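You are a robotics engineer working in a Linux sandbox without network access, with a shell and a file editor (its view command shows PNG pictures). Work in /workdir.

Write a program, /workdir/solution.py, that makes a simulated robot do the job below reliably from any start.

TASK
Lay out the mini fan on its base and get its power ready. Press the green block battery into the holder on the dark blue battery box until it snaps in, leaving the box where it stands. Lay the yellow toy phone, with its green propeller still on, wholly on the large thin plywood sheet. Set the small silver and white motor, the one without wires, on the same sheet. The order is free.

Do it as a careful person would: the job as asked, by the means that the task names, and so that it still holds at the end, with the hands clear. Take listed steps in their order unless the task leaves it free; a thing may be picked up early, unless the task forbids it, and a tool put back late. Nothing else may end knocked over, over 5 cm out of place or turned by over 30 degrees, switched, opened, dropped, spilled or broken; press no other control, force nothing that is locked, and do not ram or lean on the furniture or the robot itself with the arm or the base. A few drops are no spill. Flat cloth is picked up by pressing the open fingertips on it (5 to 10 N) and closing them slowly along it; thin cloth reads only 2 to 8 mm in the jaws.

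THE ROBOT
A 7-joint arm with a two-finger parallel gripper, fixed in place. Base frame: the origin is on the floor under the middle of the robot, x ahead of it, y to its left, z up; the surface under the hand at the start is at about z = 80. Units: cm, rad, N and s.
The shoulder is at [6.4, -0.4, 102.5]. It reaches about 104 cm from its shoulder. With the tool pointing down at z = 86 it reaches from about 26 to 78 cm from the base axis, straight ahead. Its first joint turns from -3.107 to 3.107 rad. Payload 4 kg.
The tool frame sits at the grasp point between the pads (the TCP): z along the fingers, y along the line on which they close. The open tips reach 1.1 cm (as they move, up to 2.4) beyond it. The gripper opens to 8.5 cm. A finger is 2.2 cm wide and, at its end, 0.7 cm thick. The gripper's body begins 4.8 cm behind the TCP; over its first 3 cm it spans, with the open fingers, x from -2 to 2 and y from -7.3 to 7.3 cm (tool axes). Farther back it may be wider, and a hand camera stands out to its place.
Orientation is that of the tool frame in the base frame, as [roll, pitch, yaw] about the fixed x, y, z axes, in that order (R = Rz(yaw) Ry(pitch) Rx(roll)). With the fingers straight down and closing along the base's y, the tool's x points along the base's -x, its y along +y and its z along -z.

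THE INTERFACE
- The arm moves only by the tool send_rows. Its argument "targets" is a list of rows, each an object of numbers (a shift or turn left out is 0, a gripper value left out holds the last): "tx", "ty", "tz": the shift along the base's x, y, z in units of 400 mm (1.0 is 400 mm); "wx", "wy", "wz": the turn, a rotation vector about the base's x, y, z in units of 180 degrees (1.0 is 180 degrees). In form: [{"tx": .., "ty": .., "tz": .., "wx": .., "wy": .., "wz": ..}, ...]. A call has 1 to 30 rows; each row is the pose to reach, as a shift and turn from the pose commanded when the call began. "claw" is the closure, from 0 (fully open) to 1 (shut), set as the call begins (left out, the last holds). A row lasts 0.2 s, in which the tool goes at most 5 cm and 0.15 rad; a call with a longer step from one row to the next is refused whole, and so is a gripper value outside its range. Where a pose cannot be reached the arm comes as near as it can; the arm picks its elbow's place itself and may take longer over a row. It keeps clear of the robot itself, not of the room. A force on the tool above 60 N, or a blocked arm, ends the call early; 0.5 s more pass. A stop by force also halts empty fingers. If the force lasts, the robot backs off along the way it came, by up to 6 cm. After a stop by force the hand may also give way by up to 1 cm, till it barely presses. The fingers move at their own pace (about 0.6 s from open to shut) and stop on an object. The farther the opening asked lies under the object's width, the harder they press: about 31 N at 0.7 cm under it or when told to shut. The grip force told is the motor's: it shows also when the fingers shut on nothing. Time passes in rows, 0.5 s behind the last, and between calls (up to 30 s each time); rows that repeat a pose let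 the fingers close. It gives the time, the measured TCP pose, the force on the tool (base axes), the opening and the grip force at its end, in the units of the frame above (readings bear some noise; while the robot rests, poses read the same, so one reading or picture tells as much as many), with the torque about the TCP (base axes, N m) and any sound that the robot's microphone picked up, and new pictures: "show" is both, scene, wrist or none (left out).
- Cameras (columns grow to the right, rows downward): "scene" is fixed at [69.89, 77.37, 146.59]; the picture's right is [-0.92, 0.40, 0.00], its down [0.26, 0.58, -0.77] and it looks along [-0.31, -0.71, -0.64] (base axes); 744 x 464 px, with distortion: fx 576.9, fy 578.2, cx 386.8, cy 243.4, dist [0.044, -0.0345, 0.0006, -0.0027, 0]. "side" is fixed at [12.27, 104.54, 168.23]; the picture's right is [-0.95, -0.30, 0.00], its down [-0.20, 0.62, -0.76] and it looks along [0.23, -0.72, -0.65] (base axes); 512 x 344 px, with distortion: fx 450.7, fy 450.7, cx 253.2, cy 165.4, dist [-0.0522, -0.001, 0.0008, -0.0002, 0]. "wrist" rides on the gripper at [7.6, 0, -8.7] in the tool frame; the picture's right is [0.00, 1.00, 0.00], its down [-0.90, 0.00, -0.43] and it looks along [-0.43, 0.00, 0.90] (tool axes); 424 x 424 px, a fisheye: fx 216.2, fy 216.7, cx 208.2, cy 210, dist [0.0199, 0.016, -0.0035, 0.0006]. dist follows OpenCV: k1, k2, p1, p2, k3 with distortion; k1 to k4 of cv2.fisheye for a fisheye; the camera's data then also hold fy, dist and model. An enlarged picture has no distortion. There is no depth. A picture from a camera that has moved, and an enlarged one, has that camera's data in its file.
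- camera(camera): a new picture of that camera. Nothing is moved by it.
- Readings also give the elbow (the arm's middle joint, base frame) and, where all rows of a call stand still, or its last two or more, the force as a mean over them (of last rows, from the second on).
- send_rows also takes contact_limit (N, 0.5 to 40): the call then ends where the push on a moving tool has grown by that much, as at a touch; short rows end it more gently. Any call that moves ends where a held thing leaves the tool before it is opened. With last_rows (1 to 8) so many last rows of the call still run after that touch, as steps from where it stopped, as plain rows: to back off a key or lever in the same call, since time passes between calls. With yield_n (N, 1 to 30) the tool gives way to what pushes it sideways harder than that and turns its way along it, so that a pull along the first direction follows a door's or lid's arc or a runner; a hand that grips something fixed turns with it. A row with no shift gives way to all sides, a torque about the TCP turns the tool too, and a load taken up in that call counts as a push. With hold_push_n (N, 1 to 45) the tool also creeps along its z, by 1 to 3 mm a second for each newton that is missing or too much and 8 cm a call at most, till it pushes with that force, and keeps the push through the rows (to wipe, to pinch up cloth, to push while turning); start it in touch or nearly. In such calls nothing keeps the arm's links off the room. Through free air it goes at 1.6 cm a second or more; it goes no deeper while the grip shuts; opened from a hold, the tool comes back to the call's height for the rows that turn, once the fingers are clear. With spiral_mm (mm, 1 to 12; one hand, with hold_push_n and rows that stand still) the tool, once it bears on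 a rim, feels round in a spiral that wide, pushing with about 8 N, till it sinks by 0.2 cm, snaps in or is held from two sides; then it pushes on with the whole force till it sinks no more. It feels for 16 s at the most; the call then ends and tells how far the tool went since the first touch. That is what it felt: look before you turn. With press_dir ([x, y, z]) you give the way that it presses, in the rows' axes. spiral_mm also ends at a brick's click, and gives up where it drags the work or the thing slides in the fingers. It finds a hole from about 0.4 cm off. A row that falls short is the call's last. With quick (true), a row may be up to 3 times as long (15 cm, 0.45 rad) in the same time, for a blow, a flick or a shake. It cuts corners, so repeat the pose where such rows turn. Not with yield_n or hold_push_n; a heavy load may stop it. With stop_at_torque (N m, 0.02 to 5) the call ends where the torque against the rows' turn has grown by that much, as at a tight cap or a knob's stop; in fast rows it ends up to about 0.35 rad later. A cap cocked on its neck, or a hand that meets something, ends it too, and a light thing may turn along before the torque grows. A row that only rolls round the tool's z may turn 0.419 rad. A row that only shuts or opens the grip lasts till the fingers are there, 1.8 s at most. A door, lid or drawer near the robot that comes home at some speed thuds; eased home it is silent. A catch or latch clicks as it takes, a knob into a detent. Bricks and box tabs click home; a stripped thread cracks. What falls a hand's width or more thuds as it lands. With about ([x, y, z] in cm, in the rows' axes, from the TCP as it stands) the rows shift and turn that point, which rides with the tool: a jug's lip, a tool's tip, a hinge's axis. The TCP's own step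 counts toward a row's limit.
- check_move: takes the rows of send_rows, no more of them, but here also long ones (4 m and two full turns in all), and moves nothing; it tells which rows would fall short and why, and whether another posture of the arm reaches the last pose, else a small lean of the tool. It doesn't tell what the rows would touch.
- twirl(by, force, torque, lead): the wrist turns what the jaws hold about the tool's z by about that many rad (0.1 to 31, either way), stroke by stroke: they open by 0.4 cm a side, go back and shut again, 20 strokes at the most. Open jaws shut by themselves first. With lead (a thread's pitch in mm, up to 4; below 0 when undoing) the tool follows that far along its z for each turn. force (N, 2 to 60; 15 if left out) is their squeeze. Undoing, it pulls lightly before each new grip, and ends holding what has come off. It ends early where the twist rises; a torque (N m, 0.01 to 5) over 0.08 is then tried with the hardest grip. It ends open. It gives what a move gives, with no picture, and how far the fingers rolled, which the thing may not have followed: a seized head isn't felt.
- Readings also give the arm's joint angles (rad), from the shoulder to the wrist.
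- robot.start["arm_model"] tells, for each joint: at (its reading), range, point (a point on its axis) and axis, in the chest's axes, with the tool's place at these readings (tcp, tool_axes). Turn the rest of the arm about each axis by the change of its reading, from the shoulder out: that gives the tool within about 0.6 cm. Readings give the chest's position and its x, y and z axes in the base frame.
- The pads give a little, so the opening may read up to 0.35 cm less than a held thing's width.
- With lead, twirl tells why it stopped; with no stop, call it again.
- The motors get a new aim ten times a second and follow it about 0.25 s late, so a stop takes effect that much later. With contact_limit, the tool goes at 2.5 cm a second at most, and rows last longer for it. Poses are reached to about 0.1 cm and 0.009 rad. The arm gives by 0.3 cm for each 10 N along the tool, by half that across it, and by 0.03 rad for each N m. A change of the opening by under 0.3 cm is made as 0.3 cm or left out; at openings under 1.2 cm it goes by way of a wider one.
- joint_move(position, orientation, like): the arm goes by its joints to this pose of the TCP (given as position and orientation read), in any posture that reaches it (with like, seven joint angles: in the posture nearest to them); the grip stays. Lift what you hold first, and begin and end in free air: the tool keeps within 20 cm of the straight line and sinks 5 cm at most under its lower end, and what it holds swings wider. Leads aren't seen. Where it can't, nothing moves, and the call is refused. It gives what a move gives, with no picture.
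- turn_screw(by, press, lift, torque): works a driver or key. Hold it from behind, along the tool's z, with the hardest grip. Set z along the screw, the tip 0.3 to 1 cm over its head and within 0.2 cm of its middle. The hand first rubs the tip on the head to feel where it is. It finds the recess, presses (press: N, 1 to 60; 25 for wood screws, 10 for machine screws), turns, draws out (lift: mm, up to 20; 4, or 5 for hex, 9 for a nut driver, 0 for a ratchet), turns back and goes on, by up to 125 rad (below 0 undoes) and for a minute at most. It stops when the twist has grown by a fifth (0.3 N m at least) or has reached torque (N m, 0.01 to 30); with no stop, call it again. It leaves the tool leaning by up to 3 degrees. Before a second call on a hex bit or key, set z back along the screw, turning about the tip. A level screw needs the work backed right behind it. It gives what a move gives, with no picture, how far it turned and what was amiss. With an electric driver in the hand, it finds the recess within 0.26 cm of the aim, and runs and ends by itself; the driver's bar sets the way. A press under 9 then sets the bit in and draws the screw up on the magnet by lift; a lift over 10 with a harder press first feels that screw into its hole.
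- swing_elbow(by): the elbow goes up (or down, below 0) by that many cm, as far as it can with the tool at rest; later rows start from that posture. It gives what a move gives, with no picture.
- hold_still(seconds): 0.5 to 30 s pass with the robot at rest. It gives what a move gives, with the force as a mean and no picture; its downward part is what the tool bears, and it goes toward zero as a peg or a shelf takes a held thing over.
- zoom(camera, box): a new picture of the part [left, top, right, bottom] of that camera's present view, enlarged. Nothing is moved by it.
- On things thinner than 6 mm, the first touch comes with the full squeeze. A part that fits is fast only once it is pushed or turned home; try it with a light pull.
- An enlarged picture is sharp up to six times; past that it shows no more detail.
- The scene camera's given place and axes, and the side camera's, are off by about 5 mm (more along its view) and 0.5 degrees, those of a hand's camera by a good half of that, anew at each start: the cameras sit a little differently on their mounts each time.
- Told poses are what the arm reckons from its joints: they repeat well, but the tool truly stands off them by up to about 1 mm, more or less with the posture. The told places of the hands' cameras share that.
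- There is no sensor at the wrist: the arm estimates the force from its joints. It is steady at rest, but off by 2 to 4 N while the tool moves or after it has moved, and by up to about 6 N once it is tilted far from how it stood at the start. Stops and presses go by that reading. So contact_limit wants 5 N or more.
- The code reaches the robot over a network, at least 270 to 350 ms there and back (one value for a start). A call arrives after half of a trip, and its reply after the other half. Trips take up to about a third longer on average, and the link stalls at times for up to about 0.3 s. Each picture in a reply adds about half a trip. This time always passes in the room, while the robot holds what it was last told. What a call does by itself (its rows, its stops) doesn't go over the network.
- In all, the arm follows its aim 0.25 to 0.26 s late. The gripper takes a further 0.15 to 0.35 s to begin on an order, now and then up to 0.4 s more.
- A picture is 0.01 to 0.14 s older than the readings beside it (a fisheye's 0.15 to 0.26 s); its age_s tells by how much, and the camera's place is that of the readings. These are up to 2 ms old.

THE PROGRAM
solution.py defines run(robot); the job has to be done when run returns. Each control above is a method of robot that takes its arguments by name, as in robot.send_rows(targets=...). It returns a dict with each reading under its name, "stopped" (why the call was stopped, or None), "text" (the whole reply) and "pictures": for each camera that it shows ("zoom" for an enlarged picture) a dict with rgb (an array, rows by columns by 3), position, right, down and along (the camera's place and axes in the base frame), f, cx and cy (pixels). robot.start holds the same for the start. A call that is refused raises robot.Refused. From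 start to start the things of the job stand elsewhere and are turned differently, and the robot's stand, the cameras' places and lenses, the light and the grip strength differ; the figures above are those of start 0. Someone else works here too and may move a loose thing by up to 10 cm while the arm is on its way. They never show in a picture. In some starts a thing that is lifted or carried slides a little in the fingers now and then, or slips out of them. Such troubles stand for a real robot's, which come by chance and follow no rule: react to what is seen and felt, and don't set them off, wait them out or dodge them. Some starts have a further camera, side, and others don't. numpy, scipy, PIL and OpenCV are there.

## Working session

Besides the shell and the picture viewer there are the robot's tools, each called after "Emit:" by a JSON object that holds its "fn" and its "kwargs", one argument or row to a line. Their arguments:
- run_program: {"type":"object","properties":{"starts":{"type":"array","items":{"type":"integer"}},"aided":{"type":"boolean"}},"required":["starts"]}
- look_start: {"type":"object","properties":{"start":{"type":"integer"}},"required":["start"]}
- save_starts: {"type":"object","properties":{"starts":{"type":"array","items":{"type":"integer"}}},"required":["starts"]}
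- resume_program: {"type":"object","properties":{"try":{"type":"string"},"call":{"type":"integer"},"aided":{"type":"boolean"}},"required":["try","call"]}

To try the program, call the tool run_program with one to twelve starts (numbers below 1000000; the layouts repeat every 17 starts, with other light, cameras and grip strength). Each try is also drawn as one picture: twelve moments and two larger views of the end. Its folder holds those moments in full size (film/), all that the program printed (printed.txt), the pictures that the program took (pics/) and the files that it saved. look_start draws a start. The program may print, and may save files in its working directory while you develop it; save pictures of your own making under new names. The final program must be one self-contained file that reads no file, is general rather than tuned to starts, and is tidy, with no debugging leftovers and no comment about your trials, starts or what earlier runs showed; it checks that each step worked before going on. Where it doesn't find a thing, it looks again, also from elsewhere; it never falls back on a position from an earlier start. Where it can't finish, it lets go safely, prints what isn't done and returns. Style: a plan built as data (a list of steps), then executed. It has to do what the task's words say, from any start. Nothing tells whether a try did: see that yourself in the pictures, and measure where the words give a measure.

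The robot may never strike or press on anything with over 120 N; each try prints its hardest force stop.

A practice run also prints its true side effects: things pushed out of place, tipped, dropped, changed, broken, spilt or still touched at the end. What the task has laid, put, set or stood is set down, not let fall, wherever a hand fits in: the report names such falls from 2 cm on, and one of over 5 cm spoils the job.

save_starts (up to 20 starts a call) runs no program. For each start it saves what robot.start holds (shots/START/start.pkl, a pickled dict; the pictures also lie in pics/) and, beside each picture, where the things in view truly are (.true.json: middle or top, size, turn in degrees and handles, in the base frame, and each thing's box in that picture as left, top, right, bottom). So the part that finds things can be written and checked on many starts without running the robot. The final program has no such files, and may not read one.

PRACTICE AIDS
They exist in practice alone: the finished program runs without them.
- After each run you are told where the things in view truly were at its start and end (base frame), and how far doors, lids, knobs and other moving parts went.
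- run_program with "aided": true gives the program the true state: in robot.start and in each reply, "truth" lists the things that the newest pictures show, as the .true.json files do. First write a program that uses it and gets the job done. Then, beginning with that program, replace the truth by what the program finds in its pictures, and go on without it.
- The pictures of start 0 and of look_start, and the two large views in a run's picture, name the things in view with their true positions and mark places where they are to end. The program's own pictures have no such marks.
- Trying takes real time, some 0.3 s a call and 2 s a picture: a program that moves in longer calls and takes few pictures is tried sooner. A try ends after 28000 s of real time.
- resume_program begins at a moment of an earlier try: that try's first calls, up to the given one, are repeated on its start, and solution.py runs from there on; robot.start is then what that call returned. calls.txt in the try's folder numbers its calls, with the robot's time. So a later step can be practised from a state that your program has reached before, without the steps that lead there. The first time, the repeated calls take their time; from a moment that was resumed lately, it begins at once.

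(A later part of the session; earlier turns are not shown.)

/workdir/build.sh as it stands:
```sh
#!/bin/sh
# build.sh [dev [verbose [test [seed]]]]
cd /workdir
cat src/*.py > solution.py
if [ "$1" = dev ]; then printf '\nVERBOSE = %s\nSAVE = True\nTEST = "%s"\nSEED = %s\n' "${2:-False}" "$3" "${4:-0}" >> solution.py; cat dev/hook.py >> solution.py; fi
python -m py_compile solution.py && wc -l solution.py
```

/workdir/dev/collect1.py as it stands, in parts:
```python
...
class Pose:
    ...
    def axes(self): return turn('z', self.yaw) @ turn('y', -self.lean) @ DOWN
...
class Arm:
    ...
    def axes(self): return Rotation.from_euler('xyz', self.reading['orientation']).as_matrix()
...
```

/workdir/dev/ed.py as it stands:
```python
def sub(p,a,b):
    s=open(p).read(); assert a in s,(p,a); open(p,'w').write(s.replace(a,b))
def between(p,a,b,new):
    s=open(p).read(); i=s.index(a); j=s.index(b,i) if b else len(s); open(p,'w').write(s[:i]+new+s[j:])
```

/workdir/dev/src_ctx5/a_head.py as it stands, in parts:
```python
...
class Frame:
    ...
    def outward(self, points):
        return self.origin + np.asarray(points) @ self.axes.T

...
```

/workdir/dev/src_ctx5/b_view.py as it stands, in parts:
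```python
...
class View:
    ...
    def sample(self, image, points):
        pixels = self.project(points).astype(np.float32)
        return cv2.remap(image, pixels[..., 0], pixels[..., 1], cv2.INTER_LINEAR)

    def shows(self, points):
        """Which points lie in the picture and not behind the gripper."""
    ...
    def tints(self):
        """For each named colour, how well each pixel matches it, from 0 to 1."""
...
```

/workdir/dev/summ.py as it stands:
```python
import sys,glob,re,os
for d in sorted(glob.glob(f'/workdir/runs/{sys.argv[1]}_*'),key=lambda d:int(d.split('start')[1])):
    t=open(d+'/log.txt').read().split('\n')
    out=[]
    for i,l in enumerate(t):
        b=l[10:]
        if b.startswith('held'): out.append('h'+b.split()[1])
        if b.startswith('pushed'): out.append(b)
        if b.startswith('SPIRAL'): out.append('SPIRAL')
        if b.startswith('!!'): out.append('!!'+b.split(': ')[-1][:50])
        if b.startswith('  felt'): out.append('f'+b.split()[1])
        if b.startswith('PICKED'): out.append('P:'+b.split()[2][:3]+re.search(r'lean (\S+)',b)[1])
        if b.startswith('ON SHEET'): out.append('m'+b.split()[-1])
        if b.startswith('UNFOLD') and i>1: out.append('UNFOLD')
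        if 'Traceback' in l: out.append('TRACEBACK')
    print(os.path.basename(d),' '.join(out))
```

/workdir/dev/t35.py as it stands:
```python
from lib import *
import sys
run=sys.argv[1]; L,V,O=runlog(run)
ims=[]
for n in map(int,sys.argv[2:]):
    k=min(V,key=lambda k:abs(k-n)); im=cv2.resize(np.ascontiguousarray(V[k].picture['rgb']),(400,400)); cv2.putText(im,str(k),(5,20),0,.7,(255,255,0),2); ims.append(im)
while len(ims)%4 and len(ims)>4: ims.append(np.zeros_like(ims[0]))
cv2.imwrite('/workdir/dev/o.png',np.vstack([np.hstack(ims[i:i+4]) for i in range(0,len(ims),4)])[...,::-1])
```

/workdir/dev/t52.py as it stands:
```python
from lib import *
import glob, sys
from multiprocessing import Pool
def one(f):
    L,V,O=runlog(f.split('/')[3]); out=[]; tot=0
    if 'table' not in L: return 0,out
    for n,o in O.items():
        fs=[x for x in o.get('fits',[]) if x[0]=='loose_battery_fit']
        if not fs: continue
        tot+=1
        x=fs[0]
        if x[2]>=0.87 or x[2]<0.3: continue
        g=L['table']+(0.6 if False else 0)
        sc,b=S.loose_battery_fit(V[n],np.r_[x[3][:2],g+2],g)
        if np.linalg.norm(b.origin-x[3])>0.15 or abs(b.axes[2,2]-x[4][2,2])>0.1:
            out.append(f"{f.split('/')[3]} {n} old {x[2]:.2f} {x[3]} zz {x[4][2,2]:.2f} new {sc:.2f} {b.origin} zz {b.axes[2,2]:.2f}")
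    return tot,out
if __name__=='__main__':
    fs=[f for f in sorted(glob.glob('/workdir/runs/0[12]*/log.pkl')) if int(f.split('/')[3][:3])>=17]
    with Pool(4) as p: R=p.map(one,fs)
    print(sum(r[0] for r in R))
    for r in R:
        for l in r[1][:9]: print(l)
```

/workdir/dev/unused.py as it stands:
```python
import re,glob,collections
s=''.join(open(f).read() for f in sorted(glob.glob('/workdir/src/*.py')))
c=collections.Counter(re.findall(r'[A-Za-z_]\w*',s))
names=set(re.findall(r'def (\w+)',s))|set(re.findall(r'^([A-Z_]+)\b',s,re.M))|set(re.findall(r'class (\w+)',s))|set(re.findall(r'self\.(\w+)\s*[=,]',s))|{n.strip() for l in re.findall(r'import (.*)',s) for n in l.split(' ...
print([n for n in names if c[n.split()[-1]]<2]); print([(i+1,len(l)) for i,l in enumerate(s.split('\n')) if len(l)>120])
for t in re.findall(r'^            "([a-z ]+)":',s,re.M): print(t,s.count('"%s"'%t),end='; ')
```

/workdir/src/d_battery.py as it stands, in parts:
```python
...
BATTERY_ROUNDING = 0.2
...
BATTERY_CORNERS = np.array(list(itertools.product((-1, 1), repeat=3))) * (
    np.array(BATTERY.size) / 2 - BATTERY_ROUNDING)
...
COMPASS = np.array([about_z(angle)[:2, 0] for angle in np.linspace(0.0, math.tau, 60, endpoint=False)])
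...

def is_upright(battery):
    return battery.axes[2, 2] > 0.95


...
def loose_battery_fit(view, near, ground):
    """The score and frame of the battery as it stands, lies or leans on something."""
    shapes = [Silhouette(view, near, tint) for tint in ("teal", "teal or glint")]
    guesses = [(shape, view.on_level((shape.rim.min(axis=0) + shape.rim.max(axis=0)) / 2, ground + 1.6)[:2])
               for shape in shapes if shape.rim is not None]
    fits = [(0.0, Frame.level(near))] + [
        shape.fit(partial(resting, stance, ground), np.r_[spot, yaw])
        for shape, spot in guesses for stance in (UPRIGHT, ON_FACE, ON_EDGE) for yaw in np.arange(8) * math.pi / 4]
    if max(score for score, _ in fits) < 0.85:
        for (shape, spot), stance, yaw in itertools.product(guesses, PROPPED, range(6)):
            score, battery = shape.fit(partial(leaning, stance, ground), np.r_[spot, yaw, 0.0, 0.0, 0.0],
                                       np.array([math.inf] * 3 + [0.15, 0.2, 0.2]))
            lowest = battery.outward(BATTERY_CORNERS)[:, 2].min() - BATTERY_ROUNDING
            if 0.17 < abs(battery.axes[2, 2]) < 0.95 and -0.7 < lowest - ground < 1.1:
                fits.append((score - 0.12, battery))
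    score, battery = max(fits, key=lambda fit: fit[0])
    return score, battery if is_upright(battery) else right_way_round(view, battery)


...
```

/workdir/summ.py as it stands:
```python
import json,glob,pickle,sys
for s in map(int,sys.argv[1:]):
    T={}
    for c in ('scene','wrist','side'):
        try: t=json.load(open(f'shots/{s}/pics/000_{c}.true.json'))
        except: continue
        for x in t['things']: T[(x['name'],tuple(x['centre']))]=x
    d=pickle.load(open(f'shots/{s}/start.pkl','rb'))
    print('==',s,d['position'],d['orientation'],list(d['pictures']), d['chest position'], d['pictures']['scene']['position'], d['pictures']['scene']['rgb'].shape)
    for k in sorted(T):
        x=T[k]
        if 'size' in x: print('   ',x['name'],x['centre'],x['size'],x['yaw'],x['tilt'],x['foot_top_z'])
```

View /workdir/dev/o.png

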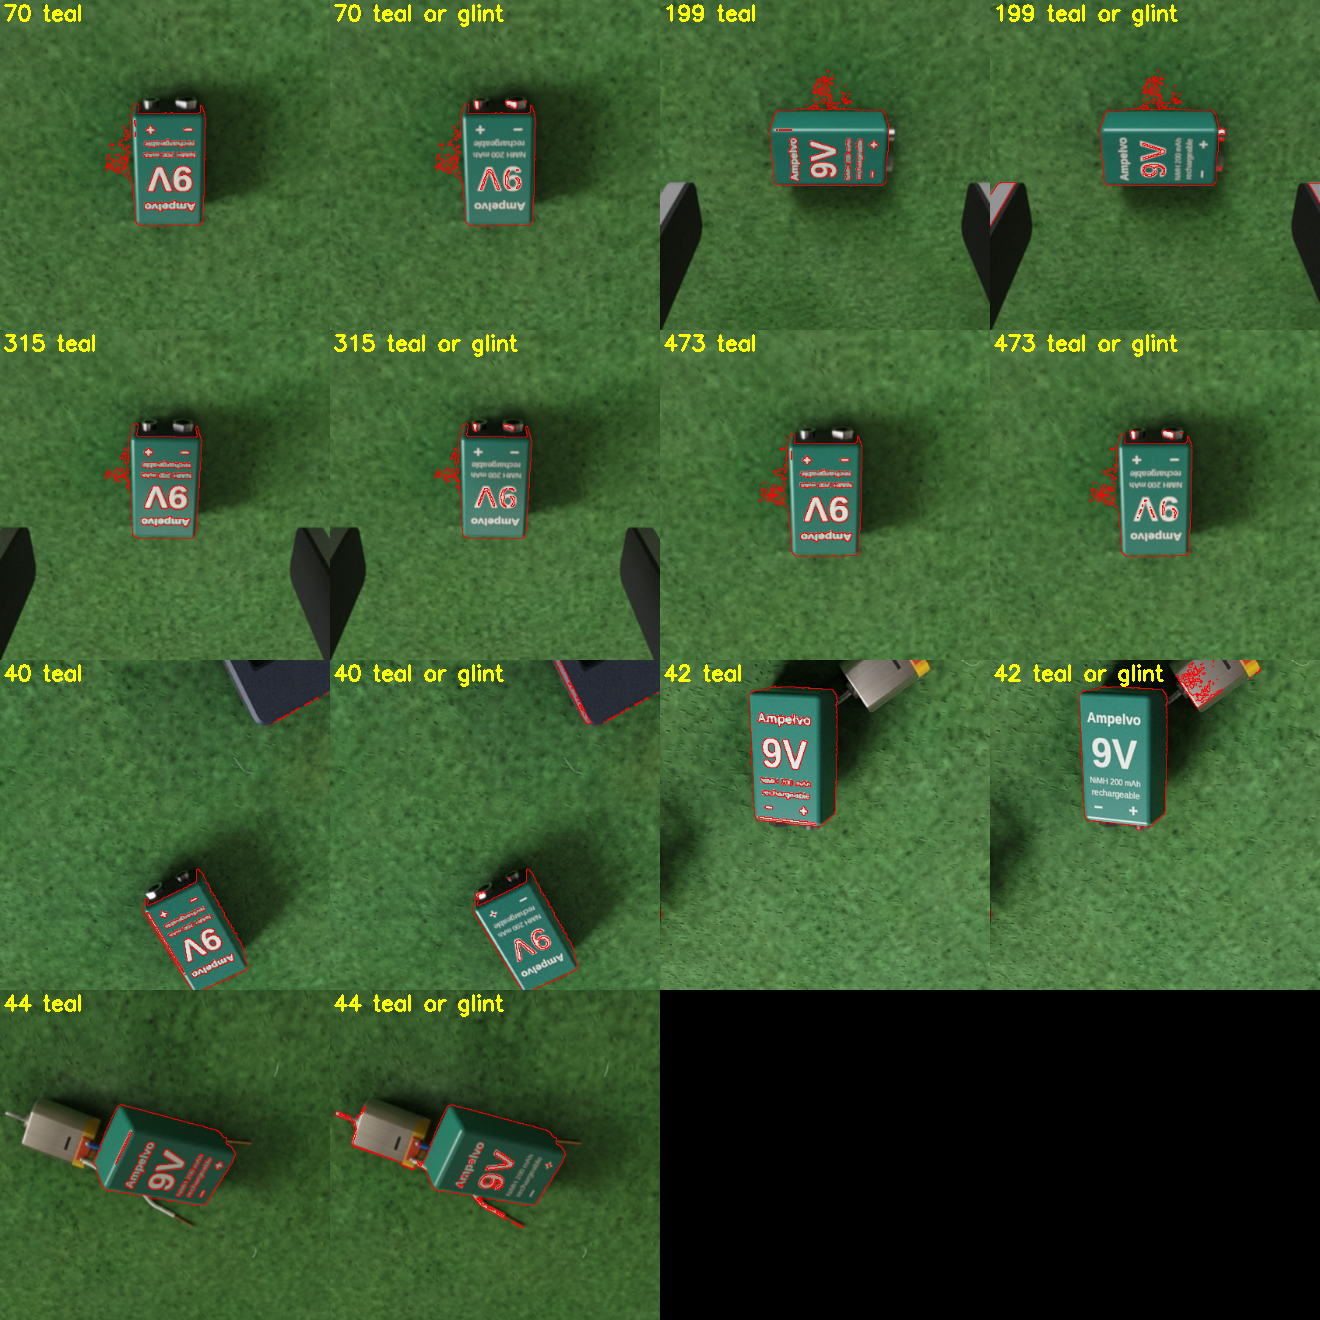

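```bash
cd /workdir; python - <<'E'
import sys; sys.path.insert(0,'dev')
from ed import sub, between
p='src/d_battery.py'
sub(p,'''def is_upright(battery):''','''def can_lean(view, ground, battery):
    """Whether the battery slants, reaches the ground and has something beside it to lean on."""
    lowest = battery.outward(BATTERY_CORNERS)[:, 2].min() - BATTERY_ROUNDING
    ring = np.r_[battery.origin[:2], ground + 1.2] + 3.2 * np.pad(COMPASS, [(0, 0), (0, 1)])[None]
    beside = view.shows(ring) & (view.sample(view.tints["mat"] + view.tints["teal"], ring) < 0.5)
    return 0.17 < abs(battery.axes[2, 2]) < 0.95 and -0.7 < lowest - ground < 1.1 and beside.mean() > 0.04


def is_upright(battery):''')
sub(p,'''            lowest = battery.outward(BATTERY_CORNERS)[:, 2].min() - BATTERY_ROUNDING
            if 0.17 < abs(battery.axes[2, 2]) < 0.95 and -0.7 < lowest - ground < 1.1:
''','''            if can_lean(view, ground, battery):
''')
E
cd dev; sed -i 's/r\[1\]\[:9\]/r[1][:4]/' t52.py; time python t52.py
```

```text
698
022_start2101 221 old 0.60 [86.89 -7.74 83.75] zz 0.28 new 0.01 [89.21 -7.38 81.3 ] zz -0.00
022_start2101 223 old 0.61 [86.68 -7.76 83.94] zz 0.35 new 0.04 [89.27 -7.37 81.3 ] zz -0.00
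022_start2101 229 old 0.60 [86.56 -7.77 84.06] zz 0.37 new 0.03 [89.29 -7.37 81.3 ] zz -0.00
022_start2101 231 old 0.60 [86.62 -7.93 83.82] zz 0.48 new 0.04 [89.28 -7.37 81.3 ] zz -0.00
022_start2102 42 old 0.78 [62.39 11.69 82.85] zz 0.22 new 0.76 [62.02 12.08 80.91] zz 0.00
022_start2102 48 old 0.72 [62.95 10.93 82.63] zz 0.93 new 0.73 [61.86 12.16 80.91] zz 0.00
023_start2101 43 old 0.80 [76.18 -7.87 78.76] zz 0.20 new 0.74 [75.28 -8.49 81.3 ] zz 0.00
023_start2101 92 old 0.39 [85.66 -9.64 84.28] zz 0.83 new 0.00 [85.66 -9.64 81.99] zz 1.00
023_start2101 94 old 0.75 [83.99 -9.06 85.54] zz -0.86 new 0.00 [83.99 -9.06 81.99] zz 1.00
023_start2101 96 old 0.77 [84.48 -9.23 85.15] zz 0.85 new 0.00 [84.48 -9.23 81.99] zz 1.00
023_start2102 42 old 0.75 [69.5  10.9  82.41] zz -0.89 new 0.54 [69.11 10.46 82.64] zz 1.00
023_start2109 43 old 0.37 [75.02  4.74 80.01] zz -0.93 new 0.69 [73.31  5.45 81.33] zz 0.00
023_start2109 50 old 0.73 [75.86  5.82 79.76] zz -0.28 new 0.50 [73.1   5.14 82.78] zz 0.64
023_start2109 67 old 0.59 [73.12  6.21 80.99] zz 0.42 new 0.57 [72.4   5.73 81.81] zz 0.51
023_start2109 128 old 0.79 [72.6   4.99 83.11] zz 0.40 new 0.80 [72.    4.99 83.51] zz 0.80
023_start2111 44 old 0.83 [63.49  4.05 82.21] zz 0.44 new 0.85 [63.44  4.03 82.06] zz 0.41
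026_start112 301 old 0.59 [41.16  1.52 83.28] zz 0.52 new 0.65 [41.28  0.02 80.8 ] zz 0.00
026_start112 440 old 0.55 [41.23  1.57 83.27] zz 0.51 new 0.57 [41.36  0.04 80.8 ] zz 0.00
026_start2107 42 old 0.85 [58.92  3.97 81.87] zz -0.27 new 0.86 [58.69  4.11 82.12] zz 0.58
026_start2107 44 old 0.69 [59.27  3.74 82.62] zz 1.00 new 0.86 [58.72  4.08 82.18] zz 0.59
026_start2107 48 old 0.71 [59.25  3.78 82.62] zz 1.00 new 0.86 [58.71  4.12 82.17] zz 0.59
026_start2107 50 old 0.74 [59.24  3.7  82.62] zz 1.00 new 0.86 [58.7   4.09 82.16] zz 0.59
real	1m52.657s
user	2m18.208s
sys	0m2.269s
```

```bash
cd /workdir/dev; grep -n "fit battery\|PICKED\|!!" ../runs/023_start2102/log.txt | cut -c1-140 | sed -n 6,24p; python t35.py 023_start2102 40 42 44 46
```

```text
12:[ 35  76] !! DROP: at 5.4
13:[ 36  78] !! Setback in 'press the battery into the holder until it snaps in': the block battery slipped out of the fingers
14:[ 40  82] fit battery box 0.6 [70.0, 0.0, 82.7] 0.16 
16:[ 42  85] fit battery 0.75 [69.5, 10.9, 82.4] LYING 
17:[ 44  88] fit battery 0.93 [69.9, 11.6, 80.9] LYING 
18:[ 46  92] fit battery 0.93 [69.9, 11.6, 80.9] LYING 
19:[ 48  94] fit battery 0.94 [69.9, 11.6, 80.9] LYING 
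21:[ 52 103] PICKED block battery [70.27, 11.89, 82.75] head -2.52 lean -0.0 w 2.61 F 40.7
25:[ 61 122] fit battery box 0.56 [70.0, 0.1, 82.7] 0.17 
27:[ 63 125] fit battery 0.92 [42.0, -0.0, 80.9] LYING 
28:[ 65 127] fit battery 0.93 [42.0, -0.0, 80.9] LYING 
30:[ 71 140] PICKED block battery [40.4, 1.57, 83.01] head -0.8 lean 0.5 w 2.61 F 39.7
34:[ 80 160] fit battery box 0.57 [70.0, -0.0, 82.7] 0.16 
36:[ 82 163] fit battery 0.94 [42.0, 0.0, 82.6] upright 
37:[ 84 166] fit battery 0.96 [42.0, 0.0, 82.6] upright 
38:[ 86 168] fit battery 0.93 [42.0, 0.0, 82.6] upright 
40:[ 90 177] PICKED block battery [42.0, 0.03, 84.88] head -1.17 lean -0.0 w 2.61 F 40.0
44:[ 94 182] fit battery box 0.56 [70.0, 0.0, 82.7] 0.16 
```

View /workdir/dev/o.png

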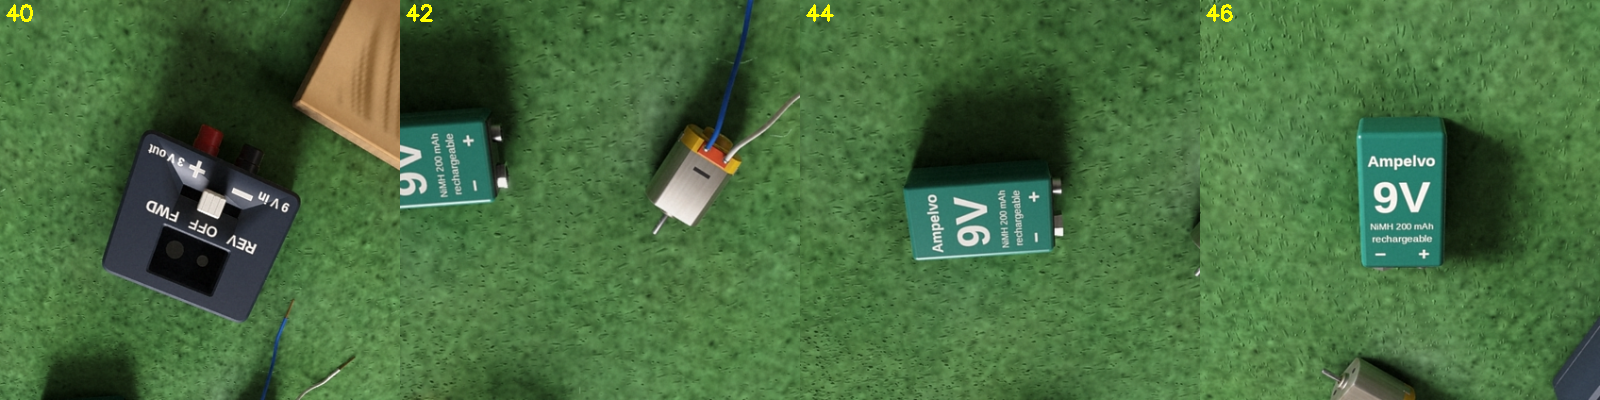

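```bash
cd /workdir; ./build.sh dev False "onbox only" 1; python dev/unused.py | head -2
```

```text
1581 solution.py
['__matmul__']
[]
```

Emit:
{"fn": "run_program", "kwargs": {
  "starts": [112,2107,2102,2105,2106,2110,2111,2112]
}}

```text
start 112: the program ran to its end; ended at 567 s after 274 calls; force stops 0; side effects: none; picture: runs/027_start112/film.png
truly, at the start (base frame, cm): battery box middle [84.7, -8.0, 81.3], turned -176.0 degrees; toy phone bottle middle [61.8, 24.7, 81.0], turned 87.0 degrees; plywood sheet middle [45.5, 50.5, 80.3], turned 27.0 degrees; spare motor middle [47.0, 15.8, 80.8], turned -90.0 degrees
truly, at the end (base frame, cm): battery box middle [84.8, -8.0, 81.3], turned -174.0 degrees; toy phone bottle middle [61.8, 24.7, 81.0], turned 87.0 degrees; plywood sheet middle [45.5, 50.5, 80.3], turned 27.0 degrees; spare motor middle [47.0, 15.8, 80.8], turned -90.0 degrees; stalked bottle cap middle [62.1, 18.6, 81.0], turned 89.0 degrees; ringed propeller middle [61.9, 16.6, 81.6], turned -90.0 degrees; notched wooden stick middle [69.8, 24.9, 80.9], turned -90.0 degrees; wired motor middle [62.5, 2.7, 80.8], turned 90.0 degrees; bottle top middle [92.2, 24.3, 113.5], turned -90.0 degrees; bottle top middle [92.2, 20.3, 113.5], turned -90.0 degrees; push-on toy wheel middle [92.2, 13.6, 105.5], turned -90.0 degrees; push-on toy wheel middle [92.2, 9.6, 105.5], turned -90.0 degrees; bottle top middle [96.2, 20.3, 113.5], turned -90.0 degrees; middle second parts cabinet drawer middle [96.5, 22.3, 114.7], slid to 0.0 (shut 0.0, open 12.5); bottom second parts cabinet drawer middle [96.5, 22.3, 107.0], slid to 0.0 (shut 0.0, open 12.5)
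truly, parts that move: battery box switch slides from 0 (shut) to 8 (open) mm: -0 at the start, -0.1 to -0 on the way, -0 at the end; middle second parts cabinet drawer slides from 0 (shut) to 125 (open) mm: 0 at the start, 0 to 0 on the way, 0 at the end; bottom second parts cabinet drawer slides from 0 (shut) to 125 (open) mm: 0 at the start, 0 to 0 on the way, 0 at the end; bottom right parts cabinet drawer slides from 0 (shut) to 125 (open) mm: 0 at the start, 0 to 0 on the way, 0 at the end; middle right parts cabinet drawer slides from 0 (shut) to 125 (open) mm: 0 at the start, 0 to 0 on the way, 0 at the end; bottom third parts cabinet drawer slides from 0 (shut) to 125 (open) mm: 0 at the start, 0 to 0 on the way, 0 at the end; middle third parts cabinet drawer slides from 0 (shut) to 125 (open) mm: 0 at the start, 0 to 0 on the way, 0 at the end; red push-in terminal turns from 0 (shut) to 90 (open) degrees: 0 at the start, 0 to 0 on the way, 0 at the end
Setback in 'press the battery into the holder until it snaps in': the block battery slipped out of the fingers
Setback in 'press the battery into the holder until it snaps in': the battery has slid in the fingers and needs a new grip
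Setback in 'press the battery into the holder until it snaps in': stopped in row 6: the held thing left the tool; the commanded pose is now the measured one
Setback in 'press the battery into the holder until it snaps in': the battery has slid in the fingers and needs a new grip
Setback in 'press the battery into the holder until it snaps in': stopped in row 2: the held thing left the tool; the commanded pose is now the measured one
Setback in 'press the battery into the holder until it snaps in': the battery has slid in the fingers and needs a new grip

start 2107: the program ran to its end; ended at 171 s after 94 calls; force stops 0; side effects: none; picture: runs/027_start2107/film.png
truly, at the start (base frame, cm): battery box middle [62.9, 1.3, 81.3], turned 55.0 degrees; toy phone bottle middle [51.8, 24.7, 81.0], turned 87.0 degrees; plywood sheet middle [22.9, 41.5, 80.3], turned -90.0 degrees; spare motor middle [37.0, 15.8, 80.8], turned -90.0 degrees; stalked bottle cap middle [52.1, 18.6, 81.0], turned 89.0 degrees; ringed propeller middle [51.9, 16.6, 81.6], turned -90.0 degrees; notched wooden stick middle [59.8, 24.9, 80.9], turned -90.0 degrees; rechargeable block battery middle [39.0, 3.0, 82.4], turned -90.0 degrees; bottle top middle [82.2, 24.3, 113.5], turned -90.0 degrees; wired motor middle [52.5, 2.7, 80.8], turned 90.0 degrees; bottle top middle [82.2, 20.3, 113.5], turned -90.0 degrees; ringed propeller middle [82.7, 22.3, 105.4], turned -90.0 degrees; push-on toy wheel middle [82.2, 13.6, 105.5], turned -90.0 degrees; blue motor lead middle [53.3, -0.6, 80.9]; push-on toy wheel middle [82.2, 9.6, 105.5], turned -90.0 degrees; battery box switch middle [64.0, 0.6, 83.0], slid to -0.0 (shut 0.0, open 0.8)
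truly, at the end (base frame, cm): battery box middle [62.9, 1.5, 81.3], turned 54.0 degrees; toy phone bottle middle [51.8, 24.7, 81.0], turned 87.0 degrees; plywood sheet middle [22.9, 41.5, 80.3], turned -90.0 degrees; spare motor middle [37.0, 15.8, 80.8], turned -90.0 degrees; bottle top middle [82.2, 24.3, 113.5], turned -90.0 degrees; bottle top middle [82.2, 20.3, 113.5], turned -90.0 degrees; ringed propeller middle [82.7, 22.3, 105.4], turned -90.0 degrees; stalked bottle cap middle [52.1, 18.6, 81.0], turned 89.0 degrees; ringed propeller middle [51.9, 16.6, 81.6], turned -90.0 degrees; notched wooden stick middle [59.8, 24.9, 80.9], turned -90.0 degrees; push-on toy wheel middle [82.2, 13.6, 105.5], turned -90.0 degrees; push-on toy wheel middle [82.2, 9.6, 105.5], turned -90.0 degrees; bottle top middle [86.2, 20.3, 113.5], turned -90.0 degrees; middle second parts cabinet drawer middle [86.5, 22.3, 114.7], slid to 0.0 (shut 0.0, open 12.5); bottom second parts cabinet drawer middle [86.5, 22.3, 107.0], slid to 0.0 (shut 0.0, open 12.5); lolly stick middle [86.7, 30.0, 113.0], turned 0.0 degrees
truly, parts that move: battery box switch slides from 0 (shut) to 8 (open) mm: -0 at the start, -0 to -0 on the way, 0 at the end; black push-in terminal turns from 0 (shut) to 90 (open) degrees: 0 at the start, 0 to 0 on the way, 0 at the end; middle right parts cabinet drawer slides from 0 (shut) to 125 (open) mm: 0 at the start, 0 to 0 on the way, 0 at the end; middle second parts cabinet drawer slides from 0 (shut) to 125 (open) mm: 0 at the start, 0 to 0 on the way, 0 at the end; bottom second parts cabinet drawer slides from 0 (shut) to 125 (open) mm: 0 at the start, 0 to 0 on the way, 0 at the end; red push-in terminal turns from 0 (shut) to 90 (open) degrees: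 -0 at the start, -0 to -0 on the way, 0 at the end; white spare motor shaft turns from 0 (shut) to 360 (open) degrees: -0 at the start, -0 to -0 on the way, -0 at the end; wired motor shaft turns from 0 (shut) to 360 (open) degrees: 0 at the start, 0 to 0 on the way, 0 at the end
Setback in 'press the battery into the holder until it snaps in': stopped in row 6: the held thing left the tool; the commanded pose is now the measured one
Setback in 'press the battery into the holder until it snaps in': the battery has slid in the fingers and needs a new grip

start 2102: the program ran to its end; ended at 167 s after 85 calls; force stops 0; side effects: none; picture: runs/027_start2102/film.png
truly, at the start (base frame, cm): battery box middle [70.0, 0.1, 81.3], turned 10.0 degrees; toy phone bottle middle [61.8, 29.7, 81.0], turned 87.0 degrees; plywood sheet middle [45.2, 49.1, 80.3], turned -42.0 degrees; spare motor middle [47.0, 20.8, 80.8], turned -90.0 degrees; rechargeable block battery middle [49.0, 8.0, 82.4], turned -90.0 degrees; ringed propeller middle [61.9, 21.6, 81.6], turned -90.0 degrees; stalked bottle cap middle [62.1, 23.6, 81.0], turned 89.0 degrees; wired motor middle [62.5, 7.7, 80.8], turned 90.0 degrees; white motor lead middle [61.4, 4.7, 80.9]; blue motor lead middle [63.3, 4.4, 80.9]; notched wooden stick middle [69.8, 29.9, 80.9], turned -90.0 degrees; battery box switch middle [70.2, -1.2, 83.0], slid to -0.0 (shut 0.0, open 0.8)
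truly, at the end (base frame, cm): battery box middle [70.0, 0.1, 81.3], turned 9.0 degrees; toy phone bottle middle [61.8, 29.7, 81.0], turned 87.0 degrees; plywood sheet middle [45.2, 49.1, 80.3], turned -42.0 degrees; spare motor middle [47.0, 20.8, 80.8], turned -90.0 degrees; ringed propeller middle [61.9, 21.6, 81.6], turned -90.0 degrees; stalked bottle cap middle [62.1, 23.6, 81.0], turned 89.0 degrees; notched wooden stick middle [69.8, 29.9, 80.9], turned -90.0 degrees; wired motor middle [62.5, 7.7, 80.8], turned 90.0 degrees; white motor lead middle [61.4, 4.7, 80.9]; blue motor lead middle [63.3, 4.4, 80.9]; bottle top middle [92.2, 29.3, 113.5], turned -90.0 degrees; rechargeable block battery middle [69.8, 1.2, 83.8], turned -170.0 degrees; ringed propeller middle [92.7, 27.3, 105.4], turned -90.0 degrees; push-on toy wheel middle [92.2, 14.6, 105.5], turned -90.0 degrees; battery box switch middle [70.2, -1.2, 83.0], slid to -0.0 (shut 0.0, open 0.8); small push-on pulley middle [91.9, 8.1, 105.5], turned -90.0 degrees
truly, parts that move: battery box switch slides from 0 (shut) to 8 (open) mm: -0 at the start, -0 to -0 on the way, -0 at the end; black push-in terminal turns from 0 (shut) to 90 (open) degrees: -0 at the start, -0 to -0 on the way, 0 at the end; red push-in terminal turns from 0 (shut) to 90 (open) degrees: 0 at the start, 0 to 0 on the way, 0 at the end; middle second parts cabinet drawer slides from 0 (shut) to 125 (open) mm: 0 at the start, 0 to 0 on the way, 0 at the end; wired motor shaft turns from 0 (shut) to 360 (open) degrees: 0 at the start, 0 to 0 on the way, 0 at the end; bottom second parts cabinet drawer slides from 0 (shut) to 125 (open) mm: 0 at the start, 0 to 0 on the way, 0 at the end
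Setback in 'press the battery into the holder until it snaps in': the block battery slipped out of the fingers

start 2105: the program ran to its end; ended at 225 s after 111 calls; force stops 0; side effects: none; picture: runs/027_start2105/film.png
truly, at the start (base frame, cm): battery box middle [66.1, 0.1, 81.3], turned -177.0 degrees; toy phone bottle middle [56.8, 24.7, 81.0], turned 87.0 degrees; plywood sheet middle [32.2, 30.2, 80.3], turned -33.0 degrees; spare motor middle [42.0, 15.8, 80.8], turned -90.0 degrees; rechargeable block battery middle [44.0, 3.0, 82.4], turned -90.0 degrees; wired motor middle [57.5, 2.7, 80.8], turned 90.0 degrees; battery box switch middle [66.1, 1.4, 83.0], slid to -0.0 (shut 0.0, open 0.8); ringed propeller middle [56.9, 16.6, 81.6], turned -90.0 degrees; red push-in terminal middle [65.1, 3.2, 80.9], turned to -0.0 degrees (shut 0.0, open 90.0); sawn pine block middle [60.0, -13.5, 81.0], turned 5.0 degrees; wood offcut middle [53.0, -19.0, 80.5], turned -75.0 degrees; black push-in terminal middle [66.9, 3.3, 80.9], turned to 0.0 degrees (shut 0.0, open 90.0); stalked bottle cap middle [57.1, 18.6, 81.0], turned 89.0 degrees; small push-on pulley middle [86.9, 3.1, 105.5], turned -90.0 degrees; medium push-on pulley middle [87.1, -1.1, 105.5], turned -90.0 degrees; wood offcut middle [51.5, -28.0, 80.5], turned -35.0 degrees
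truly, at the end (base frame, cm): battery box middle [66.1, 0.1, 81.3], turned -177.0 degrees; toy phone bottle middle [56.8, 24.7, 81.0], turned 87.0 degrees; plywood sheet middle [32.2, 30.2, 80.3], turned -33.0 degrees; spare motor middle [42.0, 15.8, 80.8], turned -90.0 degrees; stalked bottle cap middle [57.1, 18.6, 81.0], turned 89.0 degrees; ringed propeller middle [56.9, 16.6, 81.6], turned -90.0 degrees; notched wooden stick middle [64.8, 24.9, 80.9], turned -90.0 degrees; bottle top middle [87.2, 24.3, 113.5], turned -90.0 degrees; bottle top middle [87.2, 20.3, 113.5], turned -90.0 degrees; ringed propeller middle [87.7, 22.3, 105.4], turned -90.0 degrees; push-on toy wheel middle [87.2, 13.6, 105.5], turned -90.0 degrees; wired motor middle [57.5, 2.7, 80.8], turned 90.0 degrees; push-on toy wheel middle [87.2, 9.6, 105.5], turned -90.0 degrees; bottle top middle [91.2, 24.3, 113.5], turned -90.0 degrees; bottle top middle [91.2, 20.3, 113.5], turned -90.0 degrees; middle second parts cabinet drawer middle [91.5, 22.3, 114.7], slid to 0.0 (shut 0.0, open 12.5)
truly, parts that move: battery box switch slides from 0 (shut) to 8 (open) mm: -0 at the start, -0 to -0 on the way, -0 at the end; red push-in terminal turns from 0 (shut) to 90 (open) degrees: -0 at the start, -0 to -0 on the way, 0 at the end; black push-in terminal turns from 0 (shut) to 90 (open) degrees: 0 at the start, 0 to 0 on the way, 0 at the end; wired motor shaft turns from 0 (shut) to 360 (open) degrees: 0 at the start, 0 to 0 on the way, 0 at the end; middle second parts cabinet drawer slides from 0 (shut) to 125 (open) mm: 0 at the start, 0 to 0 on the way, 0 at the end
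Setback in 'press the battery into the holder until it snaps in': the block battery slipped out of the fingers

start 2106: the program ran to its end; ended at 127 s after 66 calls; force stops 0; side effects: none; picture: runs/027_start2106/film.png
truly, at the start (base frame, cm): battery box middle [70.9, 0.5, 81.3], turned 105.0 degrees; toy phone bottle middle [61.8, 29.7, 81.0], turned 87.0 degrees; plywood sheet middle [35.0, 21.1, 80.3], turned -86.0 degrees; spare motor middle [47.0, 20.8, 80.8], turned -90.0 degrees; rechargeable block battery middle [49.0, 8.0, 82.4], turned -90.0 degrees; white motor lead middle [61.4, 4.7, 80.9]; wired motor middle [62.5, 7.7, 80.8], turned 90.0 degrees; blue motor lead middle [63.3, 4.4, 80.9]; ringed propeller middle [61.9, 21.6, 81.6], turned -90.0 degrees; wood offcut middle [58.0, -14.0, 80.5], turned -75.0 degrees; sawn pine block middle [65.0, -8.5, 81.0], turned 5.0 degrees; stalked bottle cap middle [62.1, 23.6, 81.0], turned 89.0 degrees; battery box switch middle [72.2, 0.8, 83.0], slid to -0.0 (shut 0.0, open 0.8); red push-in terminal middle [73.7, 2.2, 80.9], turned to 0.0 degrees (shut 0.0, open 90.0); black push-in terminal middle [74.2, 0.4, 80.9], turned to 0.0 degrees (shut 0.0, open 90.0); wood offcut middle [56.5, -23.0, 80.5], turned -35.0 degrees
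truly, at the end (base frame, cm): battery box middle [70.9, 0.5, 81.3], turned 105.0 degrees; toy phone bottle middle [61.8, 29.7, 81.0], turned 87.0 degrees; plywood sheet middle [35.0, 21.1, 80.3], turned -86.0 degrees; spare motor middle [47.0, 20.8, 80.8], turned -90.0 degrees; ringed propeller middle [61.9, 21.6, 81.6], turned -90.0 degrees; stalked bottle cap middle [62.1, 23.6, 81.0], turned 89.0 degrees; notched wooden stick middle [69.8, 29.9, 80.9], turned -90.0 degrees; wired motor middle [62.5, 7.7, 80.8], turned 90.0 degrees; white motor lead middle [61.4, 4.7, 80.9]; blue motor lead middle [63.3, 4.4, 80.9]; bottle top middle [92.2, 25.3, 113.5], turned -90.0 degrees; bottle top middle [92.2, 29.3, 113.5], turned -90.0 degrees; push-on toy wheel middle [92.2, 18.6, 105.5], turned -90.0 degrees; ringed propeller middle [92.7, 27.3, 105.4], turned -90.0 degrees; rechargeable block battery middle [69.8, 0.2, 83.8], turned -75.0 degrees; push-on toy wheel middle [92.2, 14.6, 105.5], turned -90.0 degrees
truly, parts that move: battery box switch slides from 0 (shut) to 8 (open) mm: -0 at the start, -0 to -0 on the way, -0 at the end; red push-in terminal turns from 0 (shut) to 90 (open) degrees: 0 at the start, 0 to 0 on the way, 0 at the end; black push-in terminal turns from 0 (shut) to 90 (open) degrees: 0 at the start, 0 to 0 on the way, 0 at the end; wired motor shaft turns from 0 (shut) to 360 (open) degrees: 0 at the start, 0 to 0 on the way, 0 at the end
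Setback in 'press the battery into the holder until it snaps in': stopped in row 5: the held thing left the tool; the commanded pose is now the measured one

start 2110: the program ran to its end; ended at 204 s after 108 calls; force stops 0; side effects: none; picture: runs/027_start2110/film.png
truly, at the start (base frame, cm): battery box middle [64.4, 1.7, 81.3], turned -8.0 degrees; toy phone bottle middle [56.8, 29.7, 81.0], turned 87.0 degrees; plywood sheet middle [42.7, 45.6, 80.3], turned 97.0 degrees; spare motor middle [42.0, 20.8, 80.8], turned -90.0 degrees; rechargeable block battery middle [44.0, 8.0, 82.4], turned -90.0 degrees
truly, at the end (base frame, cm): battery box middle [64.4, 1.8, 81.3], turned -8.0 degrees; toy phone bottle middle [56.8, 29.7, 81.0], turned 87.0 degrees; plywood sheet middle [42.7, 45.6, 80.3], turned 97.0 degrees; spare motor middle [42.0, 20.8, 80.8], turned -90.0 degrees; ringed propeller middle [56.9, 21.6, 81.6], turned -90.0 degrees; stalked bottle cap middle [57.1, 23.6, 81.0], turned 89.0 degrees; notched wooden stick middle [64.8, 29.9, 80.9], turned -90.0 degrees; bottle top middle [87.2, 25.3, 113.5], turned -90.0 degrees; bottle top middle [87.2, 29.3, 113.5], turned -90.0 degrees; wired motor middle [57.5, 7.7, 80.8], turned 90.0 degrees; ringed propeller middle [87.7, 27.3, 105.4], turned -90.0 degrees; push-on toy wheel middle [87.2, 18.6, 105.5], turned -90.0 degrees; push-on toy wheel middle [87.2, 14.6, 105.5], turned -90.0 degrees; white motor lead middle [56.4, 4.7, 80.9]; blue motor lead middle [58.3, 4.4, 80.9]; rechargeable block battery middle [64.6, 2.9, 83.8], turned -9.0 degrees
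truly, parts that move: battery box switch slides from 0 (shut) to 8 (open) mm: -0 at the start, -0 to -0 on the way, -0 at the end; black push-in terminal turns from 0 (shut) to 90 (open) degrees: 0 at the start, 0 to 0 on the way, 0 at the end; red push-in terminal turns from 0 (shut) to 90 (open) degrees: 0 at the start, 0 to 0 on the way, 0 at the end; wired motor shaft turns from 0 (shut) to 360 (open) degrees: 0 at the start, 0 to 0 on the way, 0 at the end; white spare motor shaft turns from 0 (shut) to 360 (open) degrees: -0 at the start, -0 to -0 on the way, -0 at the end
Setback in 'press the battery into the holder until it snaps in': the block battery slipped out of the fingers

start 2111: the program ran to its end; ended at 170 s after 91 calls; force stops 0; side effects: none; picture: runs/027_start2111/film.png
truly, at the start (base frame, cm): battery box middle [73.9, 3.6, 81.3], turned 119.0 degrees; toy phone bottle middle [61.8, 29.7, 81.0], turned 87.0 degrees; plywood sheet middle [46.9, 55.5, 80.3], turned -17.0 degrees; spare motor middle [47.0, 20.8, 80.8], turned -90.0 degrees; wood offcut middle [58.0, -14.0, 80.5], turned -75.0 degrees; wood offcut middle [56.5, -23.0, 80.5], turned -35.0 degrees; rechargeable block battery middle [49.0, 8.0, 82.4], turned -90.0 degrees; sawn pine block middle [65.0, -8.5, 81.0], turned 5.0 degrees; sanding block middle [61.0, -33.0, 81.5], turned -10.0 degrees; wood offcut middle [67.5, -22.0, 80.4], turned 5.0 degrees; wired motor middle [62.5, 7.7, 80.8], turned 90.0 degrees; rechargeable block battery middle [76.9, -14.8, 80.8], turned -98.0 degrees; rechargeable block battery middle [77.3, -9.5, 80.8], turned -78.0 degrees; pliers middle [75.3, -31.3, 80.8], turned -75.0 degrees
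truly, at the end (base frame, cm): battery box middle [73.8, 3.6, 81.3], turned 120.0 degrees; toy phone bottle middle [61.8, 29.7, 81.0], turned 87.0 degrees; plywood sheet middle [46.9, 55.5, 80.3], turned -17.0 degrees; spare motor middle [47.0, 20.8, 80.8], turned -90.0 degrees; ringed propeller middle [61.9, 21.6, 81.6], turned -90.0 degrees; stalked bottle cap middle [62.1, 23.6, 81.0], turned 89.0 degrees; notched wooden stick middle [69.8, 29.9, 80.9], turned -90.0 degrees; wired motor middle [62.5, 7.7, 80.8], turned 90.0 degrees; bottle top middle [92.2, 25.3, 113.5], turned -90.0 degrees; bottle top middle [92.2, 29.3, 113.5], turned -90.0 degrees; push-on toy wheel middle [92.2, 18.6, 105.5], turned -90.0 degrees; ringed propeller middle [92.7, 27.3, 105.4], turned -90.0 degrees; rechargeable block battery middle [72.9, 3.0, 83.8], turned 119.0 degrees; push-on toy wheel middle [92.2, 14.6, 105.5], turned -90.0 degrees; battery box switch middle [75.0, 4.2, 83.0], slid to 0.0 (shut 0.0, open 0.8); small push-on pulley middle [91.9, 8.1, 105.5], turned -90.0 degrees
truly, parts that move: middle second parts cabinet drawer slides from 0 (shut) to 125 (open) mm: 0 at the start, 0 to 0 on the way, 0 at the end; red push-in terminal turns from 0 (shut) to 90 (open) degrees: -0 at the start, -0 to -0 on the way, 0 at the end; battery box switch slides from 0 (shut) to 8 (open) mm: -0 at the start, -0 to 0.1 on the way, 0 at the end; black push-in terminal turns from 0 (shut) to 90 (open) degrees: -0 at the start, -0 to -0 on the way, 0 at the end; wired motor shaft turns from 0 (shut) to 360 (open) degrees: 0 at the start, 0 to 0 on the way, 0 at the end
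Setback in 'press the battery into the holder until it snaps in': the block battery slipped out of the fingers

start 2112: the program ran to its end; ended at 158 s after 87 calls; force stops 0; side effects: none; picture: runs/027_start2112/film.png
truly, at the start (base frame, cm): battery box middle [61.6, 6.9, 81.3], turned 130.0 degrees; toy phone bottle middle [51.8, 29.7, 81.0], turned 87.0 degrees; plywood sheet middle [26.3, 53.7, 80.3], turned -53.0 degrees; spare motor middle [37.0, 20.8, 80.8], turned -90.0 degrees; wood offcut middle [48.0, -14.0, 80.5], turned -75.0 degrees; sawn pine block middle [55.0, -8.5, 81.0], turned 5.0 degrees; wood offcut middle [46.5, -23.0, 80.5], turned -35.0 degrees; rechargeable block battery middle [39.0, 8.0, 82.4], turned -90.0 degrees; wood offcut middle [57.5, -22.0, 80.4], turned 5.0 degrees; wired motor middle [52.5, 7.7, 80.8], turned 90.0 degrees; rechargeable block battery middle [67.3, -9.5, 80.8], turned -78.0 degrees; rechargeable block battery middle [66.9, -14.8, 80.8], turned -98.0 degrees; sanding block middle [51.0, -33.0, 81.5], turned -10.0 degrees; pliers middle [65.3, -31.3, 80.8], turned -75.0 degrees; medium push-on pulley middle [82.2, 3.9, 105.5], turned -90.0 degrees; aa battery middle [83.7, 3.3, 113.6], turned 0.0 degrees
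truly, at the end (base frame, cm): battery box middle [61.5, 7.0, 81.3], turned 130.0 degrees; toy phone bottle middle [51.8, 29.7, 81.0], turned 87.0 degrees; plywood sheet middle [26.3, 53.7, 80.3], turned -53.0 degrees; spare motor middle [37.0, 20.8, 80.8], turned -90.0 degrees; bottle top middle [82.2, 25.3, 113.5], turned -90.0 degrees; bottle top middle [82.2, 29.3, 113.5], turned -90.0 degrees; ringed propeller middle [51.9, 21.6, 81.6], turned -90.0 degrees; stalked bottle cap middle [52.1, 23.6, 81.0], turned 89.0 degrees; ringed propeller middle [82.7, 27.3, 105.4], turned -90.0 degrees; push-on toy wheel middle [82.2, 14.6, 105.5], turned -90.0 degrees; notched wooden stick middle [59.8, 29.9, 80.9], turned -90.0 degrees; bottle top middle [86.2, 25.3, 113.5], turned -90.0 degrees; bottle top middle [86.2, 29.3, 113.5], turned -90.0 degrees; steel axle middle [85.7, 16.8, 113.0], turned -92.0 degrees; middle second parts cabinet drawer middle [86.5, 27.3, 114.7], slid to 0.0 (shut 0.0, open 12.5); rechargeable block battery middle [60.7, 6.2, 83.8], turned -51.0 degrees
truly, parts that move: middle second parts cabinet drawer slides from 0 (shut) to 125 (open) mm: 0 at the start, 0 to 0 on the way, 0 at the end; battery box switch slides from 0 (shut) to 8 (open) mm: -0 at the start, -0 to -0 on the way, -0 at the end; red push-in terminal turns from 0 (shut) to 90 (open) degrees: 0 at the start, 0 to 0 on the way, 0 at the end; black push-in terminal turns from 0 (shut) to 90 (open) degrees: 0 at the start, 0 to 0 on the way, 0 at the end; white spare motor shaft turns from 0 (shut) to 360 (open) degrees: -0 at the start, -0 to -0 on the way, -0 at the end; wired motor shaft turns from 0 (shut) to 360 (open) degrees: 0 at the start, 0 to 0 on the way, 0 at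 the end
Setback in 'press the battery into the holder until it snaps in': the block battery slipped out of the fingers
```

```bash
cd /workdir; python dev/summ.py 027; grep -h "held\|PICKED" runs/027_start112/log.txt | cut -c1-120
```

```text
027_start112 f-0.03 P:bat-0.52 h0.98 !!at 0.1 !!the block battery slipped out of the fingers f-0.05 P:bat-0.5 f1.05 f-0.02 P:bat0.6 f0.87 f-0.01 P:bat0.65 h0.99 h0.98 !!the battery has slid in the fingers and needs a ne f1.16 f1.16 f-0.03 P:bat0.65 h0.99 !!the held thing left the tool; the commanded pose i f-0.07 P:bat-0.8 f0.94 f0.01 P:bat0.65 h0.98 h0.96 !!the battery has slid in the fingers and needs a ne f1.28 f1.28 f-0.03 P:bat0.6 !!the held thing left the tool; the commanded pose i f0.04 P:bat0.6 f0.9 f-0.04 P:bat0.65 h0.99 h0.99 !!the battery has slid in the fingers and needs a ne f-0.07 P:bat0.6 f0.86 f-0.01 P:bat0.65 h0.99 h0.98 h0.99 f2.09 f1.71 f1.24 f1.12 pushed True 86.31 f1.19
027_start2102 f-0.04 P:bat0.0 h0.98 !!at 4.8 !!the block battery slipped out of the fingers f0.0 P:bat-0.8 f0.77 f-0.04 P:bat-0.0 h0.97 h0.97 h0.98 f1.63 f0.77 pushed True 86.2 f1.12
027_start2105 f-0.02 P:bat0.0 h0.98 !!at 5.4 !!the block battery slipped out of the fingers f0.02 P:bat0.0 f0.87 f0.01 P:bat0.6 f0.75 UNFOLD f-0.03 P:bat-0.0 h0.98 h0.99 h0.99 f1.42 f0.75 pushed True 86.12 f0.89
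027_start2106 f-0.02 P:bat-0.0 h0.99 !!the held thing left the tool; the commanded pose i f0.01 P:bat-0.0 h0.99 h0.98 h0.98 f1.95 f1.73 f0.8 pushed True 86.12 f1.25
027_start2107 f0.05 P:bat0.0 h0.99 !!the held thing left the tool; the commanded pose i f-0.04 P:bat0.0 h0.98 h0.94 h0.95 !!the battery has slid in the fingers and needs a ne f1.19 f1.19 f-0.07 P:bat-0.0 h0.97 h0.96 h0.98 f1.6 f0.9 pushed True 86.24 f1.22
027_start2110 f-0.04 P:bat-0.0 h0.98 !!at -0.2 !!the block battery slipped out of the fingers f-0.05 P:bat0.0 f0.92 f-0.03 P:bat0.6 f0.87 f-0.01 P:bat-0.0 h0.98 h0.97 h0.97 f1.82 f1.77 f0.82 pushed True 86.19 f1.31
027_start2111 f-0.01 P:bat0.0 h0.99 !!at 6.5 !!the block battery slipped out of the fingers f0.05 P:bat0.5 f0.89 UNFOLD f-0.02 P:bat0.0 h0.99 h0.99 h0.99 f1.72 f0.74 pushed True 86.08 f1.18
027_start2112 f0.0 P:bat-0.0 h0.98 !!at -2.4 !!the block battery slipped out of the fingers f-0.02 P:bat0.6 f1.13 f-0.07 P:bat0.0 h0.98 h0.98 h0.98 f2.0 f1.63 f1.13 pushed True 86.42 f1.15
[ 31  71] PICKED block battery [49.02, 3.8, 84.97] head 1.58 lean -0.52 w 1.71 F 32.3
[ 32  71] held 0.98 [0.03, 0.02, 0.02]  dz 82.39
[ 52 117] PICKED block battery [76.88, -9.15, 82.9] head 1.94 lean -0.5 w 2.6 F 31.5
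[ 71 157] PICKED block battery [41.48, -1.79, 82.83] head 1.55 lean 0.6 w 2.6 F 32.2
[ 91 198] PICKED block battery [42.4, -0.36, 84.93] head 2.75 lean 0.65 w 1.71 F 31.6
[ 92 198] held 0.99 [0.01, 0.01, -0.01]  dz 82.39
[ 95 204] held 0.98 [1.26, -0.01, 1.66]  dz 85.14
[117 248] PICKED block battery [42.09, -0.23, 84.93] head 2.77 lean 0.65 w 1.71 F 31.9
[118 248] held 0.99 [-0.01, 0.01, 0.01]  dz 82.39
[120 252]    rows 17 [55.26, 7.21, 89.76] F [-1.0, -4.0, -2.0] w 0.0  stopped in row 6: the held thing left the tool; th
[120 252] !! Setback in 'press the battery into the holder until it snaps in': stopped in row 6: the held thing left the
[134 278] PICKED block battery [52.7, 8.66, 82.67] head 0.81 lean -0.8 w 2.6 F 32.0
[154 319] PICKED block battery [42.49, 1.13, 84.9] head -3.13 lean 0.65 w 1.68 F 31.5
[155 319] held 0.98 [-0.04, -0.0, 0.03]  dz 82.39
[158 326] held 0.96 [1.09, 0.1, 1.44]  dz 85.43
[182 377] PICKED block battery [40.76, 6.31, 82.82] head -1.56 lean 0.6 w 2.6 F 31.7
[183 379]    rows 2 [40.76, 6.33, 87.51] F [1.0, 1.0, -2.0] w 0.0  stopped in row 2: the held thing left the tool; the c
[183 379] !! Setback in 'press the battery into the holder until it snaps in': stopped in row 2: the held thing left the
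[197 407] PICKED block battery [40.94, 6.82, 82.91] head -1.65 lean 0.6 w 2.6 F 31.8
[216 448] PICKED block battery [42.47, 0.48, 84.92] head -2.75 lean 0.65 w 1.71 F 31.3
[217 448] held 0.99 [-0.05, -0.02, 0.04]  dz 82.39
[221 455] held 0.99 [1.21, 0.09, 1.6]  dz 85.18
[223 461]    rows 20 [52.56, -4.03, 91.65] F [2.0, -1.0, -0.0] w 0.0  stopped in row 16: the held thing left the tool; t
[237 489] PICKED block battery [52.58, -6.26, 82.79] head 0.98 lean 0.6 w 2.6 F 31.7
[256 530] PICKED block battery [42.31, -0.71, 84.92] head 2.74 lean 0.65 w 1.71 F 31.8
[257 530] held 0.99 [0.01, -0.01, -0.01]  dz 82.39
[260 537] held 0.98 [0.0, 0.06, 0.0]  dz 87.18
[264 541] held 0.99 [0.02, -0.05, 0.02]  dz 87.12
```

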